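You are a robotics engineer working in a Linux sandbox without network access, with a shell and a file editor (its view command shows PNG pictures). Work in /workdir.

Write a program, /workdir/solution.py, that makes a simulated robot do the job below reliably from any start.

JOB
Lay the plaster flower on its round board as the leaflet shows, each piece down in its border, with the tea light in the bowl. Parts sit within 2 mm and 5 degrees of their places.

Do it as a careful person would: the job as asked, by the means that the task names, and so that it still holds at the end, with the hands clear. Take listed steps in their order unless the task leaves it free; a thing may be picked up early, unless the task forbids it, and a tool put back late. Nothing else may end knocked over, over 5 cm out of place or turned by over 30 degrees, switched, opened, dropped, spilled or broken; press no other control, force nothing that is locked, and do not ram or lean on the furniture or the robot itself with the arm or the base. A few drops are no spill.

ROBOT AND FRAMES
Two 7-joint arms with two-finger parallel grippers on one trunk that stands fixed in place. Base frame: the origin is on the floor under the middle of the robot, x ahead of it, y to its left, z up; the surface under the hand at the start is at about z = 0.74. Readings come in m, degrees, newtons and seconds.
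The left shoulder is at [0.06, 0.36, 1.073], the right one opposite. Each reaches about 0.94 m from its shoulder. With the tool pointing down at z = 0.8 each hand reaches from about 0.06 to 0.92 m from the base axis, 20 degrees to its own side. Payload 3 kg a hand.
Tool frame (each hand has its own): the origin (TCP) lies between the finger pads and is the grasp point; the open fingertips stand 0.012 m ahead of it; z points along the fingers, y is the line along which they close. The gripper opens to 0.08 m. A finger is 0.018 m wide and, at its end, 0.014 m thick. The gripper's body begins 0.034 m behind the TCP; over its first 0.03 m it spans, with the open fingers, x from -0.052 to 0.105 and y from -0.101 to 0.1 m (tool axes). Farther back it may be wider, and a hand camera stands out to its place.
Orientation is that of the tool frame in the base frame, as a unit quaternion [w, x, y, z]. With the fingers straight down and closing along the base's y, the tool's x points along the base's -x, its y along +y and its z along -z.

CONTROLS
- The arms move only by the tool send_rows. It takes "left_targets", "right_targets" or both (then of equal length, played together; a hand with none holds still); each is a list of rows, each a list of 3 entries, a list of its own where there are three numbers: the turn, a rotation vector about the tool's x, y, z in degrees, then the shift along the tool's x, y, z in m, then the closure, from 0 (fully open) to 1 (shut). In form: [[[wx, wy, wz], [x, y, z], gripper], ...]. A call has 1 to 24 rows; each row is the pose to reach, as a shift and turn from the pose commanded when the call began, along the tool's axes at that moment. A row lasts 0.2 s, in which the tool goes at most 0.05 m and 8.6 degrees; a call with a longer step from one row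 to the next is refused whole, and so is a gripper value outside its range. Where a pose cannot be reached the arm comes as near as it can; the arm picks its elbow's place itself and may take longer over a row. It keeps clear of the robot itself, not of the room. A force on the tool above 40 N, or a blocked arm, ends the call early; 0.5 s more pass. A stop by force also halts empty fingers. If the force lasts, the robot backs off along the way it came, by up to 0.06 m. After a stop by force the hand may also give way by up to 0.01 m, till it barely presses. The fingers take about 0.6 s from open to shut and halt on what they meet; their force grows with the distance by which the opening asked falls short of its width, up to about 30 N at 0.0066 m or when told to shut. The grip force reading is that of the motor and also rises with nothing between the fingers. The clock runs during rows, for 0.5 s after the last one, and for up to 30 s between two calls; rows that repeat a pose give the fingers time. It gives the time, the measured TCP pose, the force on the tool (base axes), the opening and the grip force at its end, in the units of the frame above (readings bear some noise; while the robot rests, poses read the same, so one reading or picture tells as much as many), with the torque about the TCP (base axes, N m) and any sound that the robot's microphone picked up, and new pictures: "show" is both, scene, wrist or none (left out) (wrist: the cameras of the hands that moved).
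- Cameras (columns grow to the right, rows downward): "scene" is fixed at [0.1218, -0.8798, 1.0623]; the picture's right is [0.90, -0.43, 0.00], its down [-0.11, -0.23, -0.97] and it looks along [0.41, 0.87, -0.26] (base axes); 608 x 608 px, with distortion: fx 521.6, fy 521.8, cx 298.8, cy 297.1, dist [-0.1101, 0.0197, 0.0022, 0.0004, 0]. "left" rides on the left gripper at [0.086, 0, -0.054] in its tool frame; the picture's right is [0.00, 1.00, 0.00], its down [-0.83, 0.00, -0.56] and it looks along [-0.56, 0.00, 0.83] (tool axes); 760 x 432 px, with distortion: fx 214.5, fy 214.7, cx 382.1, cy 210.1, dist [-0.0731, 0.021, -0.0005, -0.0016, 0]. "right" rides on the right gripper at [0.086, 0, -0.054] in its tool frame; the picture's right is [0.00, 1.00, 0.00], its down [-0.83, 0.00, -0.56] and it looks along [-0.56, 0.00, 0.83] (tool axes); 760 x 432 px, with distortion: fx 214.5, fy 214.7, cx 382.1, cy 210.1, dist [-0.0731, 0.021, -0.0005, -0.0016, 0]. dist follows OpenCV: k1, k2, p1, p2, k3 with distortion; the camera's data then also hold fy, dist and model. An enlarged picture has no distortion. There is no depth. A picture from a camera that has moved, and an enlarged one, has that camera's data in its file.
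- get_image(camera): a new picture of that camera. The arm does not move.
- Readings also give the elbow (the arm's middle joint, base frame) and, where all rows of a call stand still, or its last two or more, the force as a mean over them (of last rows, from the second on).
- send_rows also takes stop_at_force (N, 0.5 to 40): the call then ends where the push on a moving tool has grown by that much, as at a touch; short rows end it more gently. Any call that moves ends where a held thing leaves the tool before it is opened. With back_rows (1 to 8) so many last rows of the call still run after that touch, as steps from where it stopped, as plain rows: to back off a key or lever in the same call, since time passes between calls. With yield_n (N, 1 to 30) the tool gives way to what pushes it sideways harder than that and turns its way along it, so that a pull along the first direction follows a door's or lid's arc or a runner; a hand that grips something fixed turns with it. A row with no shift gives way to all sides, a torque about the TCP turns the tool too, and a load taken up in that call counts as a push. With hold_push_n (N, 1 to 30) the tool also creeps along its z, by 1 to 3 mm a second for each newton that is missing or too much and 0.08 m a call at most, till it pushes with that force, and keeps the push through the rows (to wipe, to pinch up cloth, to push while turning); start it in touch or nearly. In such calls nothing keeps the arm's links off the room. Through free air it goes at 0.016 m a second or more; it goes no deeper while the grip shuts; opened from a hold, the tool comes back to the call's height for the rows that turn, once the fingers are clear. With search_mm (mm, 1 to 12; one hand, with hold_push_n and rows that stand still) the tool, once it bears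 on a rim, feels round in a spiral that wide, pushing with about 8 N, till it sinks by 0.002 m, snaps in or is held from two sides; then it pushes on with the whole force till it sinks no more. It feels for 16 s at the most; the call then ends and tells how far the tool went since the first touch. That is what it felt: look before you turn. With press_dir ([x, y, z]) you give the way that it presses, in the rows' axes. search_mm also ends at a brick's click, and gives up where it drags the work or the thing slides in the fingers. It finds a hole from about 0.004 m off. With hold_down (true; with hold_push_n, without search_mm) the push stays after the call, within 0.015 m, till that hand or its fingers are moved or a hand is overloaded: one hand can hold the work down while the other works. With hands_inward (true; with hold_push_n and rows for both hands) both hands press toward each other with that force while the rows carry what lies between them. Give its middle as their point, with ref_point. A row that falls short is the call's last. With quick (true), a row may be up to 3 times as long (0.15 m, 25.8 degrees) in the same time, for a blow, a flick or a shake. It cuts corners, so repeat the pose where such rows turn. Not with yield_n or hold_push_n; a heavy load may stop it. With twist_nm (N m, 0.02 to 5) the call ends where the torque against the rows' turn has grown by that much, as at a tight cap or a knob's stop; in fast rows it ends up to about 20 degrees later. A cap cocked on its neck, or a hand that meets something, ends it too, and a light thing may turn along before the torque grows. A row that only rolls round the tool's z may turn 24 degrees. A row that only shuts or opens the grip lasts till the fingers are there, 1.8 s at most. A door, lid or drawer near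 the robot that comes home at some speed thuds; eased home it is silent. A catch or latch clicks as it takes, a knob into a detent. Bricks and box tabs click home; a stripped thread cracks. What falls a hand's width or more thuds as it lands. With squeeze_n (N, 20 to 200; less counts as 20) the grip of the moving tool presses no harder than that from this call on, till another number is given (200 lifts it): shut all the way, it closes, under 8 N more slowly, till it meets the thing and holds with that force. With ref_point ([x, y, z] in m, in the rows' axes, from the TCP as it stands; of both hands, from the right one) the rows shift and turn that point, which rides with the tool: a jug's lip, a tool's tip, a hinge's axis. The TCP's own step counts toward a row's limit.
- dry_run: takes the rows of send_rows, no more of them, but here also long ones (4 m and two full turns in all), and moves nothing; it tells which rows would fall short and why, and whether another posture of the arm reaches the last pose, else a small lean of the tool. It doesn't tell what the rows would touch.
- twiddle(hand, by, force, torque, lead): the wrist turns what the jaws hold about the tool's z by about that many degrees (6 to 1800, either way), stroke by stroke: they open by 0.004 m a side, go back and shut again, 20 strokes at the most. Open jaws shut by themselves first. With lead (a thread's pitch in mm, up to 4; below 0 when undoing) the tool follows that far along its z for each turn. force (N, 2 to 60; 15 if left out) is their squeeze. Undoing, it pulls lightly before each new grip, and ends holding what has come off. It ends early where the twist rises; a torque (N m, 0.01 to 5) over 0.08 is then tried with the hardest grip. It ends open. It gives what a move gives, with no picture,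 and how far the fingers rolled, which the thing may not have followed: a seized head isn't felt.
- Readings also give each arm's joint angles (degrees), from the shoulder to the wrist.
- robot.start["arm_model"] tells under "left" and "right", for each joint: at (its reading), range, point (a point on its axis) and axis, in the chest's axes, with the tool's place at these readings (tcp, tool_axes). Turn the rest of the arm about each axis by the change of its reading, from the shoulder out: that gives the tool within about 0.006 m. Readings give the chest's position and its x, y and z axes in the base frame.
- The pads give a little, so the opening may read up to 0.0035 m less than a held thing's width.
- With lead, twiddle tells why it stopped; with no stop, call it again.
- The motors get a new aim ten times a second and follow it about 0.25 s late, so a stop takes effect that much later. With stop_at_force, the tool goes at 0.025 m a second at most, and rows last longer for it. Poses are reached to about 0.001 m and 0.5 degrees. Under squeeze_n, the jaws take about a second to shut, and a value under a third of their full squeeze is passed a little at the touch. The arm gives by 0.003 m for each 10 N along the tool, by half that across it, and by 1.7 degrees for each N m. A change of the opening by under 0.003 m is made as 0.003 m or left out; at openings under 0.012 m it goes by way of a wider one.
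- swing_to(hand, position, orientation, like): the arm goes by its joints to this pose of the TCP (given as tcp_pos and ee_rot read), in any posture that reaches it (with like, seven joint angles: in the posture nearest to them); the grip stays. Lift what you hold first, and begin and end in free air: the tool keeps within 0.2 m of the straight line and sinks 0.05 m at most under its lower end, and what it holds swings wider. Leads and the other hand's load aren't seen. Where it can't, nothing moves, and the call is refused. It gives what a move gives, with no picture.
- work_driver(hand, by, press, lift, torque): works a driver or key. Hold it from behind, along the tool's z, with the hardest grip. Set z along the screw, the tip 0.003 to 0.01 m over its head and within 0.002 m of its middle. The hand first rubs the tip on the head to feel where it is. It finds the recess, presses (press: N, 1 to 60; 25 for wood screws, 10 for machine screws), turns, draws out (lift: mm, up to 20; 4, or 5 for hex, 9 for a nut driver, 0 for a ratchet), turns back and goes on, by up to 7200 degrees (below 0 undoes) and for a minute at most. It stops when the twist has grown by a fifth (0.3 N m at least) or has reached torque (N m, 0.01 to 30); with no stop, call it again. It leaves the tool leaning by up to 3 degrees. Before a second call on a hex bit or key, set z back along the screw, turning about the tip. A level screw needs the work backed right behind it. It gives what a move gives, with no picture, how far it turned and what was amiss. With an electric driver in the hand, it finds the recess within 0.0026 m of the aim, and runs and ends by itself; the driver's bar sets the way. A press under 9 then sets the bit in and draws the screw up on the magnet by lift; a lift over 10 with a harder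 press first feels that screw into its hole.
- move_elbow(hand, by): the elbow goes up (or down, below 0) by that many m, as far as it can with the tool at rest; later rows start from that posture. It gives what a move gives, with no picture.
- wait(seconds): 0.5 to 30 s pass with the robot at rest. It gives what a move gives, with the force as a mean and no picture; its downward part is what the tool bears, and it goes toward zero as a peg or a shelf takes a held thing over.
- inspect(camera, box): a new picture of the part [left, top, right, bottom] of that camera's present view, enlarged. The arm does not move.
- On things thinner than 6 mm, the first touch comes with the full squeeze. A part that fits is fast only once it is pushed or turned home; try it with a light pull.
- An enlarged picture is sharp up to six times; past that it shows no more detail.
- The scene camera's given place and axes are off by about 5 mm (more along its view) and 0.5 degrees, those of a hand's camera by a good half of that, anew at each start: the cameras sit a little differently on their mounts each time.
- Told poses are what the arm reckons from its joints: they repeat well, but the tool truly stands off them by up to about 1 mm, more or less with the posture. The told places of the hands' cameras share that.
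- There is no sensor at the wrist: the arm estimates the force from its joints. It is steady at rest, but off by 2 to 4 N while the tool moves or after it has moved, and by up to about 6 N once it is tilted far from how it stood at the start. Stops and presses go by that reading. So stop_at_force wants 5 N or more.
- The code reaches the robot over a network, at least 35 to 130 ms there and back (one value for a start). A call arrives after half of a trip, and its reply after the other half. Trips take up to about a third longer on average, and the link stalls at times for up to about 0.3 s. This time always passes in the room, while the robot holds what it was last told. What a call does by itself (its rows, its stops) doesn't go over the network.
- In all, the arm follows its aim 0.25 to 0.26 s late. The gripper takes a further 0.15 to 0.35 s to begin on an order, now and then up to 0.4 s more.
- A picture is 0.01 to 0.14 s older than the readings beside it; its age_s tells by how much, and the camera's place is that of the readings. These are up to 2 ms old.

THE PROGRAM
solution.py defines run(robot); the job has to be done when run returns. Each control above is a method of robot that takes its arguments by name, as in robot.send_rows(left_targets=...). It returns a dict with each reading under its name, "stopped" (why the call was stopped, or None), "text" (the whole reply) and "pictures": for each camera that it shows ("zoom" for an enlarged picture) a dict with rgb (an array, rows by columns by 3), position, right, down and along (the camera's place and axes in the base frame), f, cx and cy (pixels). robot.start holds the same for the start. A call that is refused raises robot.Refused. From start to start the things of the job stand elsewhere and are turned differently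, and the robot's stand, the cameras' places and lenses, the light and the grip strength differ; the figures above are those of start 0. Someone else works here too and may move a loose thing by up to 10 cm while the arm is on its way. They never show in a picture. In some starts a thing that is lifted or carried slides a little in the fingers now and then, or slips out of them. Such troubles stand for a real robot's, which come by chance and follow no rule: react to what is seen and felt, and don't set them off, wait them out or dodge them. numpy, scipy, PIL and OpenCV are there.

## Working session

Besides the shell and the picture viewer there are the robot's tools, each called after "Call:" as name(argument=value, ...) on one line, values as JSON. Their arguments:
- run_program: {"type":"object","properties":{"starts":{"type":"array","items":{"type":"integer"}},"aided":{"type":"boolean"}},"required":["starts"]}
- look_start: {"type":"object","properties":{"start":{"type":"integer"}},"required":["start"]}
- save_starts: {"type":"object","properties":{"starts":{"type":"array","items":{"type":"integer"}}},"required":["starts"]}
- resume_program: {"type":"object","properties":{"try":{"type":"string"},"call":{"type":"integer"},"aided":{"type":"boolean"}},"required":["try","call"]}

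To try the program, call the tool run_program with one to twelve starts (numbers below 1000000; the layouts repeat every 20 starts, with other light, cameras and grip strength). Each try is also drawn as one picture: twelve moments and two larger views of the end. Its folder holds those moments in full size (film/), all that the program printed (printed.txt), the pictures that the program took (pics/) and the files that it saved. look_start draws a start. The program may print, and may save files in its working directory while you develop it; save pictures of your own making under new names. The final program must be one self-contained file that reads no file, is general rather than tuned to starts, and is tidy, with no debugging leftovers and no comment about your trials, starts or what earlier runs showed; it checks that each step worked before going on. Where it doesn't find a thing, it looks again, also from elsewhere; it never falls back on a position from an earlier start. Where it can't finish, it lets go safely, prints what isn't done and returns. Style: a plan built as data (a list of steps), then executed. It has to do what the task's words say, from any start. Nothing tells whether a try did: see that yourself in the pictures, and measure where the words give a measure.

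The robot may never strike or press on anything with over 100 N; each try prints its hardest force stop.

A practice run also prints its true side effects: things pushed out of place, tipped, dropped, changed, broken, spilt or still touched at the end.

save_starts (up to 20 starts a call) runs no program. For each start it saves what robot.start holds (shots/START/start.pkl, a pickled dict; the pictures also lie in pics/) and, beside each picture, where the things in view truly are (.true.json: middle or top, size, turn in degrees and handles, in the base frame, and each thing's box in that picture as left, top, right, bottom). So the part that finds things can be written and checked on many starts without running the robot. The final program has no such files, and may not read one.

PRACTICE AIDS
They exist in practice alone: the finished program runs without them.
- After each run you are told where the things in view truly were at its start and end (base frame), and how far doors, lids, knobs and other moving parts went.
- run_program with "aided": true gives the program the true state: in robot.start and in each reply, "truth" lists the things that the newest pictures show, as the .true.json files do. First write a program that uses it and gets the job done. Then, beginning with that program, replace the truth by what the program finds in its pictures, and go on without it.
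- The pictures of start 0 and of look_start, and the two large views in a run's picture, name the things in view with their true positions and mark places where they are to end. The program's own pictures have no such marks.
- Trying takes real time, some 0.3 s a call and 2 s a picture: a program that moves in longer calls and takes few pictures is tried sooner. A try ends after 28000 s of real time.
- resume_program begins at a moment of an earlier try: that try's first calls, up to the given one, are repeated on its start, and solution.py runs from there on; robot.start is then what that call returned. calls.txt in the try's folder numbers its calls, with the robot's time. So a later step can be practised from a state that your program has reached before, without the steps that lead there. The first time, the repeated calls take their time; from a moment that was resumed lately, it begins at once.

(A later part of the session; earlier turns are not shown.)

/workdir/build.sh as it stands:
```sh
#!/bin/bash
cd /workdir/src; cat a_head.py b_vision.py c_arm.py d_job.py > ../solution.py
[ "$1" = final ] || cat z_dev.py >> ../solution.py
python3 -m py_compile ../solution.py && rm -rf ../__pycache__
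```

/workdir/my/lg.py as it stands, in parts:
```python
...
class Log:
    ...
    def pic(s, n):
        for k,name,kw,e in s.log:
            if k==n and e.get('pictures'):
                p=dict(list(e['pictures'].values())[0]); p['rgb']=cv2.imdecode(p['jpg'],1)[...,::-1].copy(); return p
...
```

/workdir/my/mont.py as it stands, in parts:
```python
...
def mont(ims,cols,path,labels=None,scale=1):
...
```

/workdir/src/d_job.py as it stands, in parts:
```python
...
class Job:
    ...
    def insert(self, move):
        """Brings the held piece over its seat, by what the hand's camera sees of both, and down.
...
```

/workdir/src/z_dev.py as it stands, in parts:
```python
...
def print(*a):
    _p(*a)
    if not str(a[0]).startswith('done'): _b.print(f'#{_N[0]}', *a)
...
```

```bash
cd /workdir; cat my/dbg.py; cat my/mont.py; for s in 20 28 22 26; do echo == $s; grep -n "look_for\|trouble\|choose\|shut_on\|lower\|DROP" runs/012_start$s/dev.txt | awk '/DROP/{n=NR} {a[NR]=$0} END{for(i=n;i<n+22&&i<=NR;i++)print a[i]}' | cut -c1-190; done
```

```text
import sys; sys.path.insert(0,'/workdir/my')
from lg import *
import lg
def dbg(L,k,kw,save=None):
    view=View(L.pic(k),kw['camera']); kind=KN[kw['kind']]; shape=kind.shape
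    rec=[]
    orig=lg.trace_mark
    def tm(view,shape,top,samples,reach):
        o,d=orig(view,shape,top,samples,reach); rec.append((top,samples,o,d,reach)); return o,d
    lg.trace_mark=tm
    out=lg.fit_piece(view,kind,kw['guess'],kw['reach'],kw['least'],pads(kw))
    lg.trace_mark=orig
    print(k,kw['kind'],'guess',desc(kw['guess']),'out',desc(out))
    for top,s,o,d,r in rec: print('   ',r,desc(top@pose(z=-shape.height)),'distinct',d.mean().round(2),'close',(d&(abs(o)<0.00032)).mean().round(2))
    top,s,o,d,r=rec[-1]
    rgb=view.colours(grid(top,0.032,0.022,0.0001)); im=(np.clip(rgb,0,1)*255).astype(np.uint8).copy()
    for p,n,oo,dd in zip(s[0],s[1],o,d):
        q=(p+oo*n)/0.0001+[320,220]; cv2.circle(im,(int(round(q[0])),int(round(q[1]))),2,(0,255,0) if dd else (255,0,0),-1)
        q=p/0.0001+[320,220]; cv2.circle(im,(int(round(q[0])),int(round(q[1]))),1,(0,0,0),-1)
    return im
if __name__=='__main__':
    L=Log(sys.argv[1]); ks=[int(a) for a in sys.argv[2:]]
    ims=[dbg(L,k,kw) for k,kw,out in L.fits() if k in ks]
    mont(ims,2,'/workdir/my/m.png',ks,1)
import pickle,sys,numpy as np,cv2
def mont(ims,cols,path,labels=None,scale=1):
    H=max(i.shape[0] for i in ims); W=max(i.shape[1] for i in ims); out=[]
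    for k,i in enumerate(ims):
        c=np.zeros((H,W,3),np.uint8); c[:i.shape[0],:i.shape[1]]=i if i.ndim==3 else i[...,None]
        if labels: cv2.putText(c,str(labels[k]),(5,22),0,0.7,(255,255,0),2)
        out.append(c)
    while len(out)%cols: out.append(np.zeros_like(out[0]))
    M=np.vstack([np.hstack(out[i:i+cols]) for i in range(0,len(out),cols)])
    if scale!=1: M=cv2.resize(M,None,fx=scale,fy=scale,interpolation=cv2.INTER_AREA)
    cv2.imwrite(path,M[...,::-1])
== 20
251:DROP yellow leaf at r=82
253:trouble: forced drop
254:   #348 t=515.1 shut_on: -> 0.0 force 29.3
256:   #353 t=522.6 look_for: yellow leaf None
260:   #360 t=533.0 look_for: yellow leaf None
262:   #363 t=536.5 look_for: yellow leaf [468.43   4.69 765.21] yaw -80.29 tilt 42.09
264:   #365 t=541.4 choose: right yellow leaf cost 2.45 RELAY from [463.09  -6.21 760.54] yaw -80.29 tilt 0.00 to [339.46  47.94 740.  ] yaw -63.01 tilt 0.00 grip [ 0.   0.  24.1] yaw 180.00
265:   #367 t=545.7 look_for: yellow leaf [468.95   4.14 765.48] yaw -80.32 tilt 41.58
266:   #369 t=549.7 lower: left 0.48 mm force [1.0, -1.5, 1.8] joints [6.1, 33.8, 31.9, 126.6, -38.1, 28.9, -31.7]
267:   #370 t=551.3 shut_on: -> 0.0 force 22.2
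269:trouble: the fingers didn't close on the yellow leaf as they should
270:trouble: the right arm fell short
271:   #376 t=560.5 look_for: yellow leaf [468.46  -8.55 760.28] yaw -78.64 tilt 18.71
273:   #377 t=560.5 choose: right yellow leaf cost 2.44 RELAY from [462.74  -7.54 759.33] yaw -78.64 tilt 0.00 to [339.46  47.94 740.  ] yaw -63.01 tilt 0.00 grip [ 0.   0.  24.1] yaw 180.00
274:   #379 t=565.4 look_for: yellow leaf [467.36   2.71 763.6 ] yaw -63.81 tilt 39.48
275:trouble: the yellow leaf lies otherwise than it did
276:   #381 t=572.9 choose: left yellow leaf cost 2.51 RELAY from [462.79  -7.85 759.47] yaw -63.81 tilt 0.00 to [339.46  47.94 740.  ] yaw -63.01 tilt 0.00 grip [ 0.   0.  24.1] yaw 0.00 ti
277:   #383 t=578.1 look_for: yellow leaf None
278:trouble: the yellow leaf isn't where it was
279:   #386 t=580.7 look_for: yellow leaf [467.52   2.44 763.09] yaw -64.32 tilt 39.38
281:   #387 t=580.7 choose: left yellow leaf cost 5.71 RELAY from [462.86  -8.06 758.98] yaw -64.32 tilt 0.00 to [365.71 128.63 740.  ] yaw -63.01 tilt 0.00 grip [ 0.69  0.   25.48] yaw 0.00
282:   #389 t=590.0 look_for: yellow leaf None
== 28
200:DROP green leaf at r=77
202:trouble: forced drop
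203:   #277 t=394.6 shut_on: -> 0.0 force 34.8
205:   #282 t=400.5 look_for: green leaf [ 580.69 -146.48  751.48] yaw -58.26 tilt 0.28
209:   #289 t=410.5 look_for: green leaf [ 594.63 -123.72  754.53] yaw -38.50 tilt 13.52
211:   #290 t=410.5 choose: right green leaf cost 2.53 RELAY from [ 591.23 -126.25  754.02] yaw -38.50 tilt 0.00 to [367.95 101.61 740.  ] yaw 59.91 tilt 0.00 grip [ 0.   0.  19.1] yaw 90.00
212:   #292 t=415.3 look_for: green leaf None
213:trouble: the green leaf isn't where it was
214:   #295 t=417.8 look_for: green leaf [ 580.57 -146.5   751.84] yaw -58.20 tilt 0.07
218:   #302 t=427.5 look_for: green leaf None
223:   #313 t=448.4 look_for: green leaf None
226:   #319 t=460.3 look_for: green leaf [ 580.6  -146.45  751.67] yaw -58.29 tilt 0.28
228:   #323 t=469.1 look_for: green leaf [ 580.26 -145.88  751.44] yaw -58.03 tilt 0.34
232:trouble: no green leaf is to be seen
233:   #331 t=483.5 look_for: green leaf [ 580.51 -146.52  751.73] yaw -58.30 tilt 0.12
237:   #338 t=493.2 look_for: green leaf [ 581.43 -146.35  751.46] yaw -58.33 tilt 0.16
242:   #349 t=514.2 look_for: green leaf None
245:   #355 t=526.1 look_for: green leaf [ 580.75 -146.26  751.11] yaw -58.36 tilt 0.36
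247:   #359 t=534.9 look_for: green leaf [ 580.35 -145.7   751.56] yaw -57.95 tilt 0.28
251:trouble: no green leaf is to be seen
252:   #367 t=549.2 look_for: green leaf [ 580.59 -146.76  751.63] yaw -58.43 tilt 0.20
256:   #374 t=559.0 look_for: green leaf [ 580.96 -146.17  751.83] yaw -58.30 tilt 0.20
== 22
100:DROP pink petal at r=53
102:trouble: forced drop
103:   #149 t=233.6 shut_on: -> 0.0 force 15.9
105:   #154 t=241.2 look_for: pink petal [391.24 103.61 760.09] yaw -54.45 tilt 35.62
107:trouble: no hand can get at the pink petal
108:   #157 t=245.6 look_for: pink petal [394.3  103.89 758.54] yaw -53.69 tilt 29.53
110:trouble: no hand can get at the pink petal
111:   #160 t=250.0 look_for: pink petal [394.11 103.73 758.91] yaw -53.61 tilt 29.78
113:trouble: no hand can get at the pink petal
114:   #163 t=255.1 look_for: pink petal [394.56 103.72 758.76] yaw -53.48 tilt 29.73
116:trouble: no hand can get at the pink petal
117:   #166 t=259.9 look_for: pink petal [394.24 103.75 758.64] yaw -53.58 tilt 29.85
119:trouble: no hand can get at the pink petal
120:   #169 t=264.3 look_for: pink petal [394.2  103.8  759.49] yaw -53.26 tilt 30.06
122:trouble: no hand can get at the pink petal
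123:   #172 t=268.9 look_for: pink petal [394.07 103.71 758.84] yaw -53.45 tilt 29.88
125:trouble: no hand can get at the pink petal
== 26
198:DROP green leaf at r=112
200:trouble: forced drop
201:   #276 t=405.3 shut_on: -> 0.0 force 32.9
203:   #281 t=411.3 look_for: green leaf None
207:   #288 t=421.2 look_for: green leaf None
209:   #291 t=424.5 look_for: green leaf None
213:   #300 t=441.8 look_for: green leaf None
216:   #306 t=453.3 look_for: green leaf None
218:   #310 t=462.0 look_for: green leaf None
222:   #316 t=471.8 choose: right green leaf cost 2.09 direct from [ 320.1  -406.16  740.  ] yaw -42.94 tilt 0.00 to [ 347.65 -102.56  752.  ] yaw -2.04 tilt 0.00 grip [ 1.04  0.   21.92] ya
223:   #318 t=475.0 look_for: green leaf [ 320.29 -406.39  740.01] yaw -42.86 tilt 0.14
224:   #320 t=479.1 lower: left -0.02 mm force [-0.5, 1.0, 1.2] joints [21.5, 13.4, -24.2, 165.3, 48.2, 20.4, -7.6]
225:   #321 t=480.4 shut_on: -> 27.5 force 43.4
227:   #325 t=486.5 look_for: green leaf [ 347.94 -102.34  785.41] yaw -1.85 tilt 0.24
230:   #328 t=488.7 look_for: green leaf [ 346.59 -102.37  762.17] yaw -2.37 tilt 0.30
232:   #330 t=493.1 lower: left -0.07 mm force [-0.3, 1.1, 1.4] joints [50.3, 18.1, -8.5, 147.9, 28.3, 28.7, 17.6]
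235:   #334 t=496.4 look_for: green leaf [ 347.53 -103.25  751.76] yaw 178.02 tilt 0.12
237:   #337 t=499.3 look_for: green leaf None
241:   #344 t=508.4 look_for: green leaf None
243:   #347 t=511.6 look_for: green leaf None
247:   #356 t=528.9 look_for: green leaf None
250:   #362 t=540.6 look_for: green leaf None
```

```bash
cd /workdir; cat > /tmp/v.py <<'E'
import sys; sys.path.insert(0,'/workdir/my')
from lg import *
ims=[];lab=[]
for run,ks in (('012_start20',(363,383)),('012_start28',(289,292)),('012_start22',(154,157)),('012_start26',(281,337))):
    L=Log(run)
    for k in ks:
        p=L.pic(k); im=p['rgb']; s=500/im.shape[1]; ims.append(cv2.resize(im,None,fx=s,fy=s,interpolation=cv2.INTER_AREA)[:330]); lab.append(run[-2:]+' '+str(k))
mont(ims,2,'/workdir/my/m.png',lab)
E
python3 /tmp/v.py
```

```text
(no output)
```

View /workdir/my/m.png

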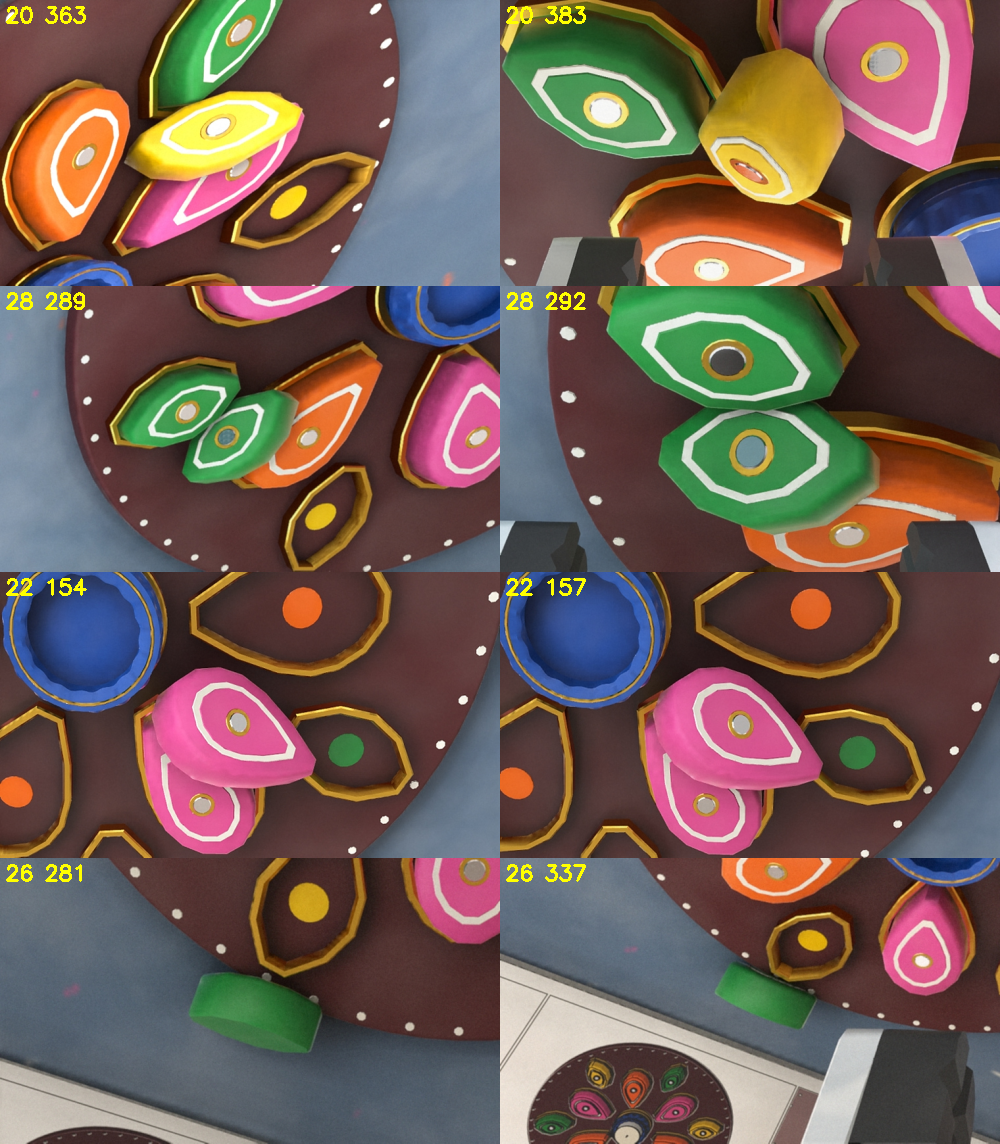

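```bash
cd /workdir; grep -H "STOPPED" runs/*/dev.txt | cut -c1-170; cat > /tmp/v.py <<'E'
import sys,glob; sys.path.insert(0,'/workdir/my')
from lg import *
import subprocess
for d in sorted(set(l.split('/')[1] for l in subprocess.getoutput('grep -l "left the tool" runs/*/dev.txt').split())):
    try: L=Log(d)
    except Exception as e: print(d,e); continue
    prev=None
    for k,name,kw,e in L.log:
        if name=='send_rows':
            if e.get('stopped') and 'left the tool' in e['stopped']:
                a='left' if 'left_targets' in kw else 'right'
                print(d,k,a,len(kw[a+'_targets']),e['stopped'][:18],'from',prev[a+'_tcp_pos'],'to',e[a+'_tcp_pos'],'dt',round(e['time']-prev['time'],1), 'open',prev[a+'_opening'])
            prev=e
E
python3 /tmp/v.py
```

```text
runs/005_start21/dev.txt:   #72 t=94.3 STOPPED stopped in row 8 (left hand): the force on the tool changed by as much as was asked; the commanded pose now lies on the row
runs/005_start21/dev.txt:   #102 t=136.7 STOPPED stopped in row 5 (left hand): the held thing left the tool; the commanded pose is now the measured one
runs/005_start21/dev.txt:   #114 t=156.1 STOPPED stopped in row 7 (left hand): the held thing left the tool; the commanded pose is now the measured one
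runs/005_start21/dev.txt:   #363 t=526.1 STOPPED stopped in row 12 (right hand): the force on the tool changed by as much as was asked; the commanded pose now lies on the
runs/005_start21/dev.txt:   #368 t=532.9 STOPPED stopped in row 11 (right hand): the force on the tool changed by as much as was asked; the commanded pose now lies on the
runs/005_start21/dev.txt:   #373 t=539.8 STOPPED stopped in row 12 (right hand): the force on the tool changed by as much as was asked; the commanded pose now lies on the
runs/005_start21/dev.txt:   #378 t=546.6 STOPPED stopped in row 11 (right hand): the force on the tool changed by as much as was asked; the commanded pose now lies on the
runs/005_start21/dev.txt:   #383 t=553.5 STOPPED stopped in row 11 (right hand): the force on the tool changed by as much as was asked; the commanded pose now lies on the
runs/005_start21/dev.txt:   #402 t=576.7 STOPPED stopped in row 11 (right hand): the force on the tool changed by as much as was asked; the commanded pose now lies on the
runs/005_start21/dev.txt:   #407 t=583.6 STOPPED stopped in row 12 (right hand): the force on the tool changed by as much as was asked; the commanded pose now lies on the
runs/005_start21/dev.txt:   #446 t=633.8 STOPPED stopped in row 12 (right hand): the force on the tool changed by as much as was asked; the commanded pose now lies on the
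runs/005_start21/dev.txt:   #459 t=649.5 STOPPED stopped in row 11 (right hand): the force on the tool changed by as much as was asked; the commanded pose now lies on the
runs/005_start21/dev.txt:   #464 t=656.5 STOPPED stopped in row 12 (right hand): the force on the tool changed by as much as was asked; the commanded pose now lies on the
runs/005_start21/dev.txt:   #469 t=663.1 STOPPED stopped in row 11 (right hand): the force on the tool changed by as much as was asked; the commanded pose now lies on the
runs/005_start21/dev.txt:   #488 t=686.5 STOPPED stopped in row 11 (right hand): the force on the tool changed by as much as was asked; the commanded pose now lies on the
runs/005_start21/dev.txt:   #512 t=716.1 STOPPED stopped in row 12 (right hand): the force on the tool changed by as much as was asked; the commanded pose now lies on the
runs/005_start21/dev.txt:   #517 t=723.0 STOPPED stopped in row 12 (right hand): the force on the tool changed by as much as was asked; the commanded pose now lies on the
runs/005_start21/dev.txt:   #522 t=730.0 STOPPED stopped in row 12 (right hand): the force on the tool changed by as much as was asked; the commanded pose now lies on the
runs/005_start21/dev.txt:   #541 t=753.2 STOPPED stopped in row 11 (right hand): the force on the tool changed by as much as was asked; the commanded pose now lies on the
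runs/005_start21/dev.txt:   #546 t=760.1 STOPPED stopped in row 11 (right hand): the force on the tool changed by as much as was asked; the commanded pose now lies on the
runs/005_start21/dev.txt:   #554 t=769.1 STOPPED stopped in row 12 (right hand): the force on the tool changed by as much as was asked; the commanded pose now lies on the
runs/005_start21/dev.txt:   #559 t=775.8 STOPPED stopped in row 11 (right hand): the force on the tool changed by as much as was asked; the commanded pose now lies on the
runs/005_start21/dev.txt:   #564 t=782.5 STOPPED stopped in row 11 (right hand): the force on the tool changed by as much as was asked; the commanded pose now lies on the
runs/005_start22/dev.txt:   #342 t=498.1 STOPPED stopped in row 11 (right hand): the force on the tool changed by as much as was asked; the commanded pose now lies on the
runs/005_start22/dev.txt:   #347 t=505.0 STOPPED stopped in row 12 (right hand): the force on the tool changed by as much as was asked; the commanded pose now lies on the
runs/005_start22/dev.txt:   #352 t=511.7 STOPPED stopped in row 11 (right hand): the force on the tool changed by as much as was asked; the commanded pose now lies on the
runs/005_start22/dev.txt:   #357 t=518.8 STOPPED stopped in row 12 (right hand): the force on the tool changed by as much as was asked; the commanded pose now lies on the
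runs/005_start22/dev.txt:   #384 t=565.0 STOPPED stopped in row 11 (right hand): the force on the tool changed by as much as was asked; the commanded pose now lies on the
runs/005_start22/dev.txt:   #389 t=572.0 STOPPED stopped in row 12 (right hand): the force on the tool changed by as much as was asked; the commanded pose now lies on the
runs/005_start22/dev.txt:   #399 t=585.7 STOPPED stopped in row 11 (right hand): the force on the tool changed by as much as was asked; the commanded pose now lies on the
runs/005_start22/dev.txt:   #404 t=592.5 STOPPED stopped in row 11 (right hand): the force on the tool changed by as much as was asked; the commanded pose now lies on the
runs/005_start22/dev.txt:   #426 t=632.5 STOPPED stopped in row 11 (right hand): the force on the tool changed by as much as was asked; the commanded pose now lies on the
runs/005_start22/dev.txt:   #431 t=639.1 STOPPED stopped in row 11 (right hand): the force on the tool changed by as much as was asked; the commanded pose now lies on the
runs/005_start22/dev.txt:   #441 t=653.1 STOPPED stopped in row 12 (right hand): the force on the tool changed by as much as was asked; the commanded pose now lies on the
runs/005_start22/dev.txt:   #473 t=706.4 STOPPED stopped in row 12 (right hand): the force on the tool changed by as much as was asked; the commanded pose now lies on the
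runs/005_start22/dev.txt:   #483 t=719.9 STOPPED stopped in row 11 (right hand): the force on the tool changed by as much as was asked; the commanded pose now lies on the
runs/005_start22/dev.txt:   #488 t=727.0 STOPPED stopped in row 12 (right hand): the force on the tool changed by as much as was asked; the commanded pose now lies on the
runs/005_start22/dev.txt:   #493 t=734.0 STOPPED stopped in row 12 (right hand): the force on the tool changed by as much as was asked; the commanded pose now lies on the
runs/005_start22/dev.txt:   #520 t=780.5 STOPPED stopped in row 12 (right hand): the force on the tool changed by as much as was asked; the commanded pose now lies on the
runs/005_start22/dev.txt:   #535 t=801.1 STOPPED stopped in row 11 (right hand): the force on the tool changed by as much as was asked; the commanded pose now lies on the
runs/005_start22/dev.txt:   #554 t=824.7 STOPPED stopped in row 12 (right hand): the force on the tool changed by as much as was asked; the commanded pose now lies on the
runs/005_start22/dev.txt:   #583 t=861.2 STOPPED stopped in row 10 (right hand): the force on the tool changed by as much as was asked; the commanded pose now lies on the
runs/005_start23/dev.txt:   #329 t=453.4 STOPPED stopped in row 12 (right hand): the force on the tool changed by as much as was asked; the commanded pose now lies on the
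runs/005_start23/dev.txt:   #358 t=489.1 STOPPED stopped in row 12 (right hand): the force on the tool changed by as much as was asked; the commanded pose now lies on the
runs/005_start23/dev.txt:   #363 t=495.8 STOPPED stopped in row 12 (right hand): the force on the tool changed by as much as was asked; the commanded pose now lies on the
runs/005_start23/dev.txt:   #387 t=525.4 STOPPED stopped in row 12 (right hand): the force on the tool changed by as much as was asked; the commanded pose now lies on the
runs/005_start23/dev.txt:   #422 t=569.9 STOPPED stopped in row 11 (right hand): the force on the tool changed by as much as was asked; the commanded pose now lies on the
runs/005_start23/dev.txt:   #427 t=576.6 STOPPED stopped in row 12 (right hand): the force on the tool changed by as much as was asked; the commanded pose now lies on the
runs/005_start23/dev.txt:   #432 t=583.3 STOPPED stopped in row 12 (right hand): the force on the tool changed by as much as was asked; the commanded pose now lies on the
runs/005_start23/dev.txt:   #526 t=699.6 STOPPED stopped in row 11 (right hand): the force on the tool changed by as much as was asked; the commanded pose now lies on the
runs/005_start23/dev.txt:   #539 t=715.1 STOPPED stopped in row 12 (right hand): the force on the tool changed by as much as was asked; the commanded pose now lies on the
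runs/006_start24/dev.txt:   #191 t=276.8 STOPPED stopped in row 13 (left hand): the force on the tool changed by as much as was asked; the commanded pose now lies on the 
runs/006_start24/dev.txt:   #270 t=387.8 STOPPED stopped in row 8 (right hand): the force on the tool changed by as much as was asked; the commanded pose now lies on the 
runs/006_start27/dev.txt:   #66 t=92.5 STOPPED stopped in row 5 (left hand): the held thing left the tool; the commanded pose is now the measured one
runs/006_start29/dev.txt:   #152 t=206.5 STOPPED stopped in row 8 (right hand): the force on the tool changed by as much as was asked; the commanded pose now lies on the 
runs/006_start29/dev.txt:   #212 t=296.6 STOPPED stopped in row 9 (right hand): the force on the tool changed by as much as was asked; the commanded pose now lies on the 
runs/006_start29/dev.txt:   #331 t=470.5 STOPPED stopped in row 10 (right hand): the force on the tool changed by as much as was asked; the commanded pose now lies on the
runs/006_start37/dev.txt:   #134 t=180.7 STOPPED stopped in row 13 (left hand): the force on the tool changed by as much as was asked; the commanded pose now lies on the 
runs/006_start37/dev.txt:   #344 t=492.2 STOPPED stopped in row 13 (left hand): the force on the tool changed by as much as was asked; the commanded pose now lies on the 
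runs/007_start25/dev.txt:   #68 t=102.4 STOPPED stopped in row 8 (left hand): the force on the tool changed by as much as was asked; the commanded pose now lies on the ro
runs/007_start25/dev.txt:   #190 t=286.6 STOPPED stopped in row 5 (right hand): the force on the tool changed by as much as was asked; the commanded pose now lies on the 
runs/007_start25/dev.txt:   #198 t=295.8 STOPPED stopped in row 8 (right hand): the force on the tool changed by as much as was asked; the commanded pose now lies on the 
runs/007_start25/dev.txt:   #299 t=451.3 STOPPED stopped in row 8 (right hand): the force on the tool changed by as much as was asked; the commanded pose now lies on the 
runs/007_start28/dev.txt:   #336 t=487.4 STOPPED stopped in row 9 (right hand): the force on the tool changed by as much as was asked; the commanded pose now lies on the 
runs/007_start28/dev.txt:   #343 t=499.4 STOPPED stopped in row 13 (right hand): the force on the tool changed by as much as was asked; the commanded pose now lies on the
runs/007_start28/dev.txt:   #364 t=529.9 STOPPED stopped in row 10 (right hand): the force on the tool changed by as much as was asked; the commanded pose now lies on the
runs/007_start28/dev.txt:   #369 t=536.3 STOPPED stopped in row 10 (right hand): the force on the tool changed by as much as was asked; the commanded pose now lies on the
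runs/007_start28/dev.txt:   #377 t=544.5 STOPPED stopped in row 8 (right hand): the force on the tool changed by as much as was asked; the commanded pose now lies on the 
runs/007_start28/dev.txt:   #382 t=550.6 STOPPED stopped in row 8 (right hand): the force on the tool changed by as much as was asked; the commanded pose now lies on the 
runs/007_start28/dev.txt:   #387 t=556.8 STOPPED stopped in row 8 (right hand): the force on the tool changed by as much as was asked; the commanded pose now lies on the 
runs/007_start28/dev.txt:   #413 t=600.9 STOPPED stopped in row 9 (right hand): the force on the tool changed by as much as was asked; the commanded pose now lies on the 
runs/007_start28/dev.txt:   #418 t=607.1 STOPPED stopped in row 8 (right hand): the force on the tool changed by as much as was asked; the commanded pose now lies on the 
runs/007_start28/dev.txt:   #423 t=613.4 STOPPED stopped in row 9 (right hand): the force on the tool changed by as much as was asked; the commanded pose now lies on the 
runs/007_start28/dev.txt:   #428 t=619.6 STOPPED stopped in row 9 (right hand): the force on the tool changed by as much as was asked; the commanded pose now lies on the 
runs/007_start28/dev.txt:   #433 t=625.5 STOPPED stopped in row 7 (right hand): the force on the tool changed by as much as was asked; the commanded pose now lies on the 
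runs/007_start28/dev.txt:   #438 t=631.8 STOPPED stopped in row 9 (right hand): the force on the tool changed by as much as was asked; the commanded pose now lies on the 
runs/007_start28/dev.txt:   #464 t=675.5 STOPPED stopped in row 8 (right hand): the force on the tool changed by as much as was asked; the commanded pose now lies on the 
runs/007_start28/dev.txt:   #469 t=681.6 STOPPED stopped in row 9 (right hand): the force on the tool changed by as much as was asked; the commanded pose now lies on the 
runs/007_start28/dev.txt:   #474 t=688.0 STOPPED stopped in row 9 (right hand): the force on the tool changed by as much as was asked; the commanded pose now lies on the 
runs/007_start28/dev.txt:   #482 t=696.1 STOPPED stopped in row 8 (right hand): the force on the tool changed by as much as was asked; the commanded pose now lies on the 
runs/007_start28/dev.txt:   #487 t=702.2 STOPPED stopped in row 8 (right hand): the force on the tool changed by as much as was asked; the commanded pose now lies on the 
runs/007_start28/dev.txt:   #541 t=789.9 STOPPED stopped in row 9 (right hand): the force on the tool changed by as much as was asked; the commanded pose now lies on the 
runs/007_start28/dev.txt:   #546 t=796.3 STOPPED stopped in row 9 (right hand): the force on the tool changed by as much as was asked; the commanded pose now lies on the 
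runs/007_start28/dev.txt:   #554 t=804.5 STOPPED stopped in row 8 (right hand): the force on the tool changed by as much as was asked; the commanded pose now lies on the 
runs/007_start28/dev.txt:   #559 t=810.6 STOPPED stopped in row 8 (right hand): the force on the tool changed by as much as was asked; the commanded pose now lies on the 
runs/007_start28/dev.txt:   #564 t=816.6 STOPPED stopped in row 7 (right hand): the force on the tool changed by as much as was asked; the commanded pose now lies on the 
runs/007_start28/dev.txt:   #597 t=872.1 STOPPED stopped in row 13 (right hand): the force on the tool changed by as much as was asked; the commanded pose now lies on the
runs/007_start28/dev.txt:   #618 t=903.9 STOPPED stopped in row 10 (right hand): the force on the tool changed by as much as was asked; the commanded pose now lies on the
runs/007_start28/dev.txt:   #626 t=912.2 STOPPED stopped in row 9 (right hand): the force on the tool changed by as much as was asked; the commanded pose now lies on the 
< truncated lines 90-134 >
..._start57/dev.txt:   #86 t=121.5 STOPPED stopped in row 3 (right hand): the held thing left the tool; the commanded pose is now the measured one
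runs/009_start28/dev.txt:   #344 t=490.7 STOPPED stopped in row 10 (right hand): the force on the tool changed by as much as was asked; the commanded pose now lies on the
runs/009_start28/dev.txt:   #349 t=497.1 STOPPED stopped in row 9 (right hand): the force on the tool changed by as much as was asked; the commanded pose now lies on the 
runs/009_start28/dev.txt:   #357 t=505.8 STOPPED stopped in row 10 (right hand): the force on the tool changed by as much as was asked; the commanded pose now lies on the
runs/009_start28/dev.txt:   #389 t=555.0 STOPPED stopped in row 9 (right hand): the force on the tool changed by as much as was asked; the commanded pose now lies on the 
runs/009_start28/dev.txt:   #394 t=561.1 STOPPED stopped in row 8 (right hand): the force on the tool changed by as much as was asked; the commanded pose now lies on the 
runs/009_start28/dev.txt:   #399 t=567.1 STOPPED stopped in row 8 (right hand): the force on the tool changed by as much as was asked; the commanded pose now lies on the 
runs/009_start28/dev.txt:   #404 t=573.4 STOPPED stopped in row 9 (right hand): the force on the tool changed by as much as was asked; the commanded pose now lies on the 
runs/009_start28/dev.txt:   #409 t=579.2 STOPPED stopped in row 7 (right hand): the force on the tool changed by as much as was asked; the commanded pose now lies on the 
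runs/009_start28/dev.txt:   #414 t=585.4 STOPPED stopped in row 8 (right hand): the force on the tool changed by as much as was asked; the commanded pose now lies on the 
runs/009_start28/dev.txt:   #440 t=629.9 STOPPED stopped in row 9 (right hand): the force on the tool changed by as much as was asked; the commanded pose now lies on the 
runs/009_start28/dev.txt:   #445 t=636.0 STOPPED stopped in row 9 (right hand): the force on the tool changed by as much as was asked; the commanded pose now lies on the 
runs/009_start28/dev.txt:   #450 t=642.2 STOPPED stopped in row 9 (right hand): the force on the tool changed by as much as was asked; the commanded pose now lies on the 
runs/009_start28/dev.txt:   #455 t=648.4 STOPPED stopped in row 8 (right hand): the force on the tool changed by as much as was asked; the commanded pose now lies on the 
runs/009_start28/dev.txt:   #460 t=654.2 STOPPED stopped in row 6 (right hand): the force on the tool changed by as much as was asked; the commanded pose now lies on the 
runs/009_start28/dev.txt:   #465 t=660.4 STOPPED stopped in row 9 (right hand): the force on the tool changed by as much as was asked; the commanded pose now lies on the 
runs/009_start28/dev.txt:   #491 t=706.0 STOPPED stopped in row 8 (right hand): the force on the tool changed by as much as was asked; the commanded pose now lies on the 
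runs/009_start28/dev.txt:   #496 t=711.6 STOPPED stopped in row 6 (right hand): the force on the tool changed by as much as was asked; the commanded pose now lies on the 
runs/009_start28/dev.txt:   #501 t=717.7 STOPPED stopped in row 8 (right hand): the force on the tool changed by as much as was asked; the commanded pose now lies on the 
runs/009_start28/dev.txt:   #506 t=723.9 STOPPED stopped in row 9 (right hand): the force on the tool changed by as much as was asked; the commanded pose now lies on the 
runs/009_start28/dev.txt:   #511 t=730.0 STOPPED stopped in row 8 (right hand): the force on the tool changed by as much as was asked; the commanded pose now lies on the 
runs/009_start28/dev.txt:   #516 t=736.1 STOPPED stopped in row 9 (right hand): the force on the tool changed by as much as was asked; the commanded pose now lies on the 
runs/009_start28/dev.txt:   #521 t=747.7 STOPPED stopped in row 13 (right hand): the force on the tool changed by as much as was asked; the commanded pose now lies on the
runs/009_start28/dev.txt:   #542 t=780.1 STOPPED stopped in row 8 (right hand): the force on the tool changed by as much as was asked; the commanded pose now lies on the 
runs/009_start28/dev.txt:   #547 t=786.2 STOPPED stopped in row 9 (right hand): the force on the tool changed by as much as was asked; the commanded pose now lies on the 
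runs/009_start28/dev.txt:   #552 t=792.3 STOPPED stopped in row 7 (right hand): the force on the tool changed by as much as was asked; the commanded pose now lies on the 
runs/009_start28/dev.txt:   #557 t=798.5 STOPPED stopped in row 9 (right hand): the force on the tool changed by as much as was asked; the commanded pose now lies on the 
runs/009_start28/dev.txt:   #562 t=804.3 STOPPED stopped in row 6 (right hand): the force on the tool changed by as much as was asked; the commanded pose now lies on the 
runs/009_start28/dev.txt:   #567 t=810.4 STOPPED stopped in row 8 (right hand): the force on the tool changed by as much as was asked; the commanded pose now lies on the 
runs/009_start28/dev.txt:   #593 t=853.8 STOPPED stopped in row 9 (right hand): the force on the tool changed by as much as was asked; the commanded pose now lies on the 
runs/009_start28/dev.txt:   #598 t=859.9 STOPPED stopped in row 8 (right hand): the force on the tool changed by as much as was asked; the commanded pose now lies on the 
runs/009_start28/dev.txt:   #603 t=866.0 STOPPED stopped in row 8 (right hand): the force on the tool changed by as much as was asked; the commanded pose now lies on the 
runs/009_start28/dev.txt:   #608 t=871.9 STOPPED stopped in row 8 (right hand): the force on the tool changed by as much as was asked; the commanded pose now lies on the 
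runs/009_start28/dev.txt:   #613 t=878.2 STOPPED stopped in row 9 (right hand): the force on the tool changed by as much as was asked; the commanded pose now lies on the 
runs/009_start28/dev.txt:   #621 t=892.0 STOPPED stopped in row 13 (right hand): the force on the tool changed by as much as was asked; the commanded pose now lies on the
runs/009_start28/dev.txt:   #642 t=923.3 STOPPED stopped in row 9 (right hand): the force on the tool changed by as much as was asked; the commanded pose now lies on the 
runs/009_start28/dev.txt:   #650 t=932.0 STOPPED stopped in row 10 (right hand): the force on the tool changed by as much as was asked; the commanded pose now lies on the
runs/009_start30/dev.txt:   #363 t=521.1 STOPPED stopped in row 10 (right hand): the force on the tool changed by as much as was asked; the commanded pose now lies on the
runs/009_start30/dev.txt:   #368 t=527.5 STOPPED stopped in row 10 (right hand): the force on the tool changed by as much as was asked; the commanded pose now lies on the
runs/009_start30/dev.txt:   #373 t=533.4 STOPPED stopped in row 7 (right hand): the force on the tool changed by as much as was asked; the commanded pose now lies on the 
runs/009_start30/dev.txt:   #378 t=539.8 STOPPED stopped in row 9 (right hand): the force on the tool changed by as much as was asked; the commanded pose now lies on the 
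runs/009_start30/dev.txt:   #383 t=546.0 STOPPED stopped in row 9 (right hand): the force on the tool changed by as much as was asked; the commanded pose now lies on the 
runs/009_start30/dev.txt:   #409 t=589.5 STOPPED stopped in row 10 (right hand): the force on the tool changed by as much as was asked; the commanded pose now lies on the
runs/009_start30/dev.txt:   #414 t=595.9 STOPPED stopped in row 9 (right hand): the force on the tool changed by as much as was asked; the commanded pose now lies on the 
runs/009_start30/dev.txt:   #422 t=604.3 STOPPED stopped in row 9 (right hand): the force on the tool changed by as much as was asked; the commanded pose now lies on the 
runs/009_start32/dev.txt:   #180 t=260.2 STOPPED stopped in row 9 (right hand): the force on the tool changed by as much as was asked; the commanded pose now lies on the 
runs/009_start57/dev.txt:   #130 t=183.8 STOPPED stopped in row 13 (left hand): the force on the tool changed by as much as was asked; the commanded pose now lies on the 
runs/009_start57/dev.txt:   #380 t=552.0 STOPPED stopped in row 10 (right hand): the force on the tool changed by as much as was asked; the commanded pose now lies on the
runs/009_start57/dev.txt:   #393 t=566.9 STOPPED stopped in row 10 (right hand): the force on the tool changed by as much as was asked; the commanded pose now lies on the
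runs/009_start57/dev.txt:   #421 t=608.6 STOPPED stopped in row 9 (right hand): the force on the tool changed by as much as was asked; the commanded pose now lies on the 
runs/009_start57/dev.txt:   #426 t=614.6 STOPPED stopped in row 9 (right hand): the force on the tool changed by as much as was asked; the commanded pose now lies on the 
runs/009_start57/dev.txt:   #442 t=631.5 STOPPED stopped in row 10 (right hand): the force on the tool changed by as much as was asked; the commanded pose now lies on the
runs/009_start57/dev.txt:   #476 t=681.5 STOPPED stopped in row 10 (right hand): the force on the tool changed by as much as was asked; the commanded pose now lies on the
runs/009_start57/dev.txt:   #481 t=687.6 STOPPED stopped in row 9 (right hand): the force on the tool changed by as much as was asked; the commanded pose now lies on the 
runs/009_start57/dev.txt:   #486 t=694.0 STOPPED stopped in row 10 (right hand): the force on the tool changed by as much as was asked; the commanded pose now lies on the
runs/009_start57/dev.txt:   #491 t=700.1 STOPPED stopped in row 9 (right hand): the force on the tool changed by as much as was asked; the commanded pose now lies on the 
runs/009_start57/dev.txt:   #496 t=711.5 STOPPED stopped in row 13 (right hand): the force on the tool changed by as much as was asked; the commanded pose now lies on the
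runs/009_start57/dev.txt:   #517 t=741.8 STOPPED stopped in row 10 (right hand): the force on the tool changed by as much as was asked; the commanded pose now lies on the
runs/009_start57/dev.txt:   #522 t=748.0 STOPPED stopped in row 10 (right hand): the force on the tool changed by as much as was asked; the commanded pose now lies on the
runs/009_start57/dev.txt:   #527 t=754.1 STOPPED stopped in row 9 (right hand): the force on the tool changed by as much as was asked; the commanded pose now lies on the 
runs/009_start57/dev.txt:   #535 t=762.2 STOPPED stopped in row 9 (right hand): the force on the tool changed by as much as was asked; the commanded pose now lies on the 
runs/009_start57/dev.txt:   #540 t=768.3 STOPPED stopped in row 9 (right hand): the force on the tool changed by as much as was asked; the commanded pose now lies on the 
runs/009_start57/dev.txt:   #566 t=809.5 STOPPED stopped in row 9 (right hand): the force on the tool changed by as much as was asked; the commanded pose now lies on the 
runs/009_start57/dev.txt:   #571 t=815.5 STOPPED stopped in row 8 (right hand): the force on the tool changed by as much as was asked; the commanded pose now lies on the 
runs/009_start57/dev.txt:   #576 t=821.6 STOPPED stopped in row 9 (right hand): the force on the tool changed by as much as was asked; the commanded pose now lies on the 
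runs/009_start57/dev.txt:   #581 t=827.7 STOPPED stopped in row 9 (right hand): the force on the tool changed by as much as was asked; the commanded pose now lies on the 
runs/009_start57/dev.txt:   #586 t=833.5 STOPPED stopped in row 7 (right hand): the force on the tool changed by as much as was asked; the commanded pose now lies on the 
runs/009_start57/dev.txt:   #591 t=839.0 STOPPED stopped in row 6 (right hand): the force on the tool changed by as much as was asked; the commanded pose now lies on the 
runs/009_start57/dev.txt:   #617 t=880.2 STOPPED stopped in row 10 (right hand): the force on the tool changed by as much as was asked; the commanded pose now lies on the
runs/009_start57/dev.txt:   #624 t=891.9 STOPPED stopped in row 13 (right hand): the force on the tool changed by as much as was asked; the commanded pose now lies on the
runs/009_start57/dev.txt:   #653 t=934.9 STOPPED stopped in row 9 (right hand): the force on the tool changed by as much as was asked; the commanded pose now lies on the 
runs/009_start57/dev.txt:   #658 t=941.2 STOPPED stopped in row 10 (right hand): the force on the tool changed by as much as was asked; the commanded pose now lies on the
runs/009_start57/dev.txt:   #671 t=955.7 STOPPED stopped in row 9 (right hand): the force on the tool changed by as much as was asked; the commanded pose now lies on the 
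runs/010_start30/dev.txt:   #209 t=308.0 STOPPED stopped in row 5 (right hand): the held thing left the tool; the commanded pose is now the measured one
runs/010_start57/dev.txt:   #70 t=93.4 STOPPED stopped in row 8 (left hand): the held thing left the tool; the commanded pose is now the measured one
runs/010_start57/dev.txt:   #145 t=203.2 STOPPED stopped in row 13 (left hand): the force on the tool changed by as much as was asked; the commanded pose now lies on the 
runs/011_start23/dev.txt:   #300 t=433.3 STOPPED stopped in row 13 (right hand): the force on the tool changed by as much as was asked; the commanded pose now lies on the
runs/012_start20/dev.txt:   #313 t=462.4 STOPPED stopped in row 13 (left hand): the force on the tool changed by as much as was asked; the commanded pose now lies on the 
runs/012_start26/dev.txt:   #104 t=148.8 STOPPED stopped in row 8 (right hand): the force on the tool changed by as much as was asked; the commanded pose now lies on the 
runs/012_start26/dev.txt:   #141 t=210.3 STOPPED stopped in row 6 (right hand): the held thing left the tool; the commanded pose is now the measured one
runs/012_start28/dev.txt:   #262 t=370.4 STOPPED stopped in row 9 (right hand): the force on the tool changed by as much as was asked; the commanded pose now lies on the 
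005_start21 102 left 8 stopped in row 5 ( from [0.3796, 0.1651, 0.7602] to [0.3797, 0.1652, 0.8004] dt 1.7 open 0.0367
005_start21 114 left 8 stopped in row 7 ( from [0.3814, 0.1579, 0.7597] to [0.3826, 0.1579, 0.8051] dt 1.6 open 0.0367
006_start27 66 left 8 stopped in row 5 ( from [0.6749, 0.1711, 0.7623] to [0.6734, 0.1712, 0.8001] dt 1.7 open 0.0528
007_start57 88 left 8 stopped in row 7 ( from [0.5325, 0.2554, 0.7603] to [0.5324, 0.2563, 0.8043] dt 1.7 open 0.0367
007_start57 156 left 8 stopped in row 7 ( from [0.514, 0.2176, 0.7602] to [0.5153, 0.2178, 0.8049] dt 1.8 open 0.0367
008_start57 86 right 3 stopped in row 3 ( from [0.7045, -0.3327, 0.7627] to [0.7045, -0.3328, 0.7628] dt 2.8 open 0.0504
010_start30 209 right 8 stopped in row 5 ( from [0.3432, -0.4629, 0.76] to [0.3427, -0.4622, 0.7945] dt 1.3 open 0.0368
010_start57 70 left 20 stopped in row 8 ( from [0.6711, 0.4914, 0.8063] to [0.6988, 0.3036, 0.8062] dt 2.2 open 0.0529
012_start26 141 right 14 stopped in row 6 ( from [0.6129, 0.1495, 0.8054] to [0.5057, 0.0887, 0.8059] dt 1.5 open 0.0364
```

```bash
cd /workdir; ./build.sh && tail -3 solution.py | cut -c1-80
```

```text
def run(robot):
    try: _run(_Spy(robot))
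    finally: _pickle.dump((_LOG, {k: v for k, v in robot.start.items() if k != '
```

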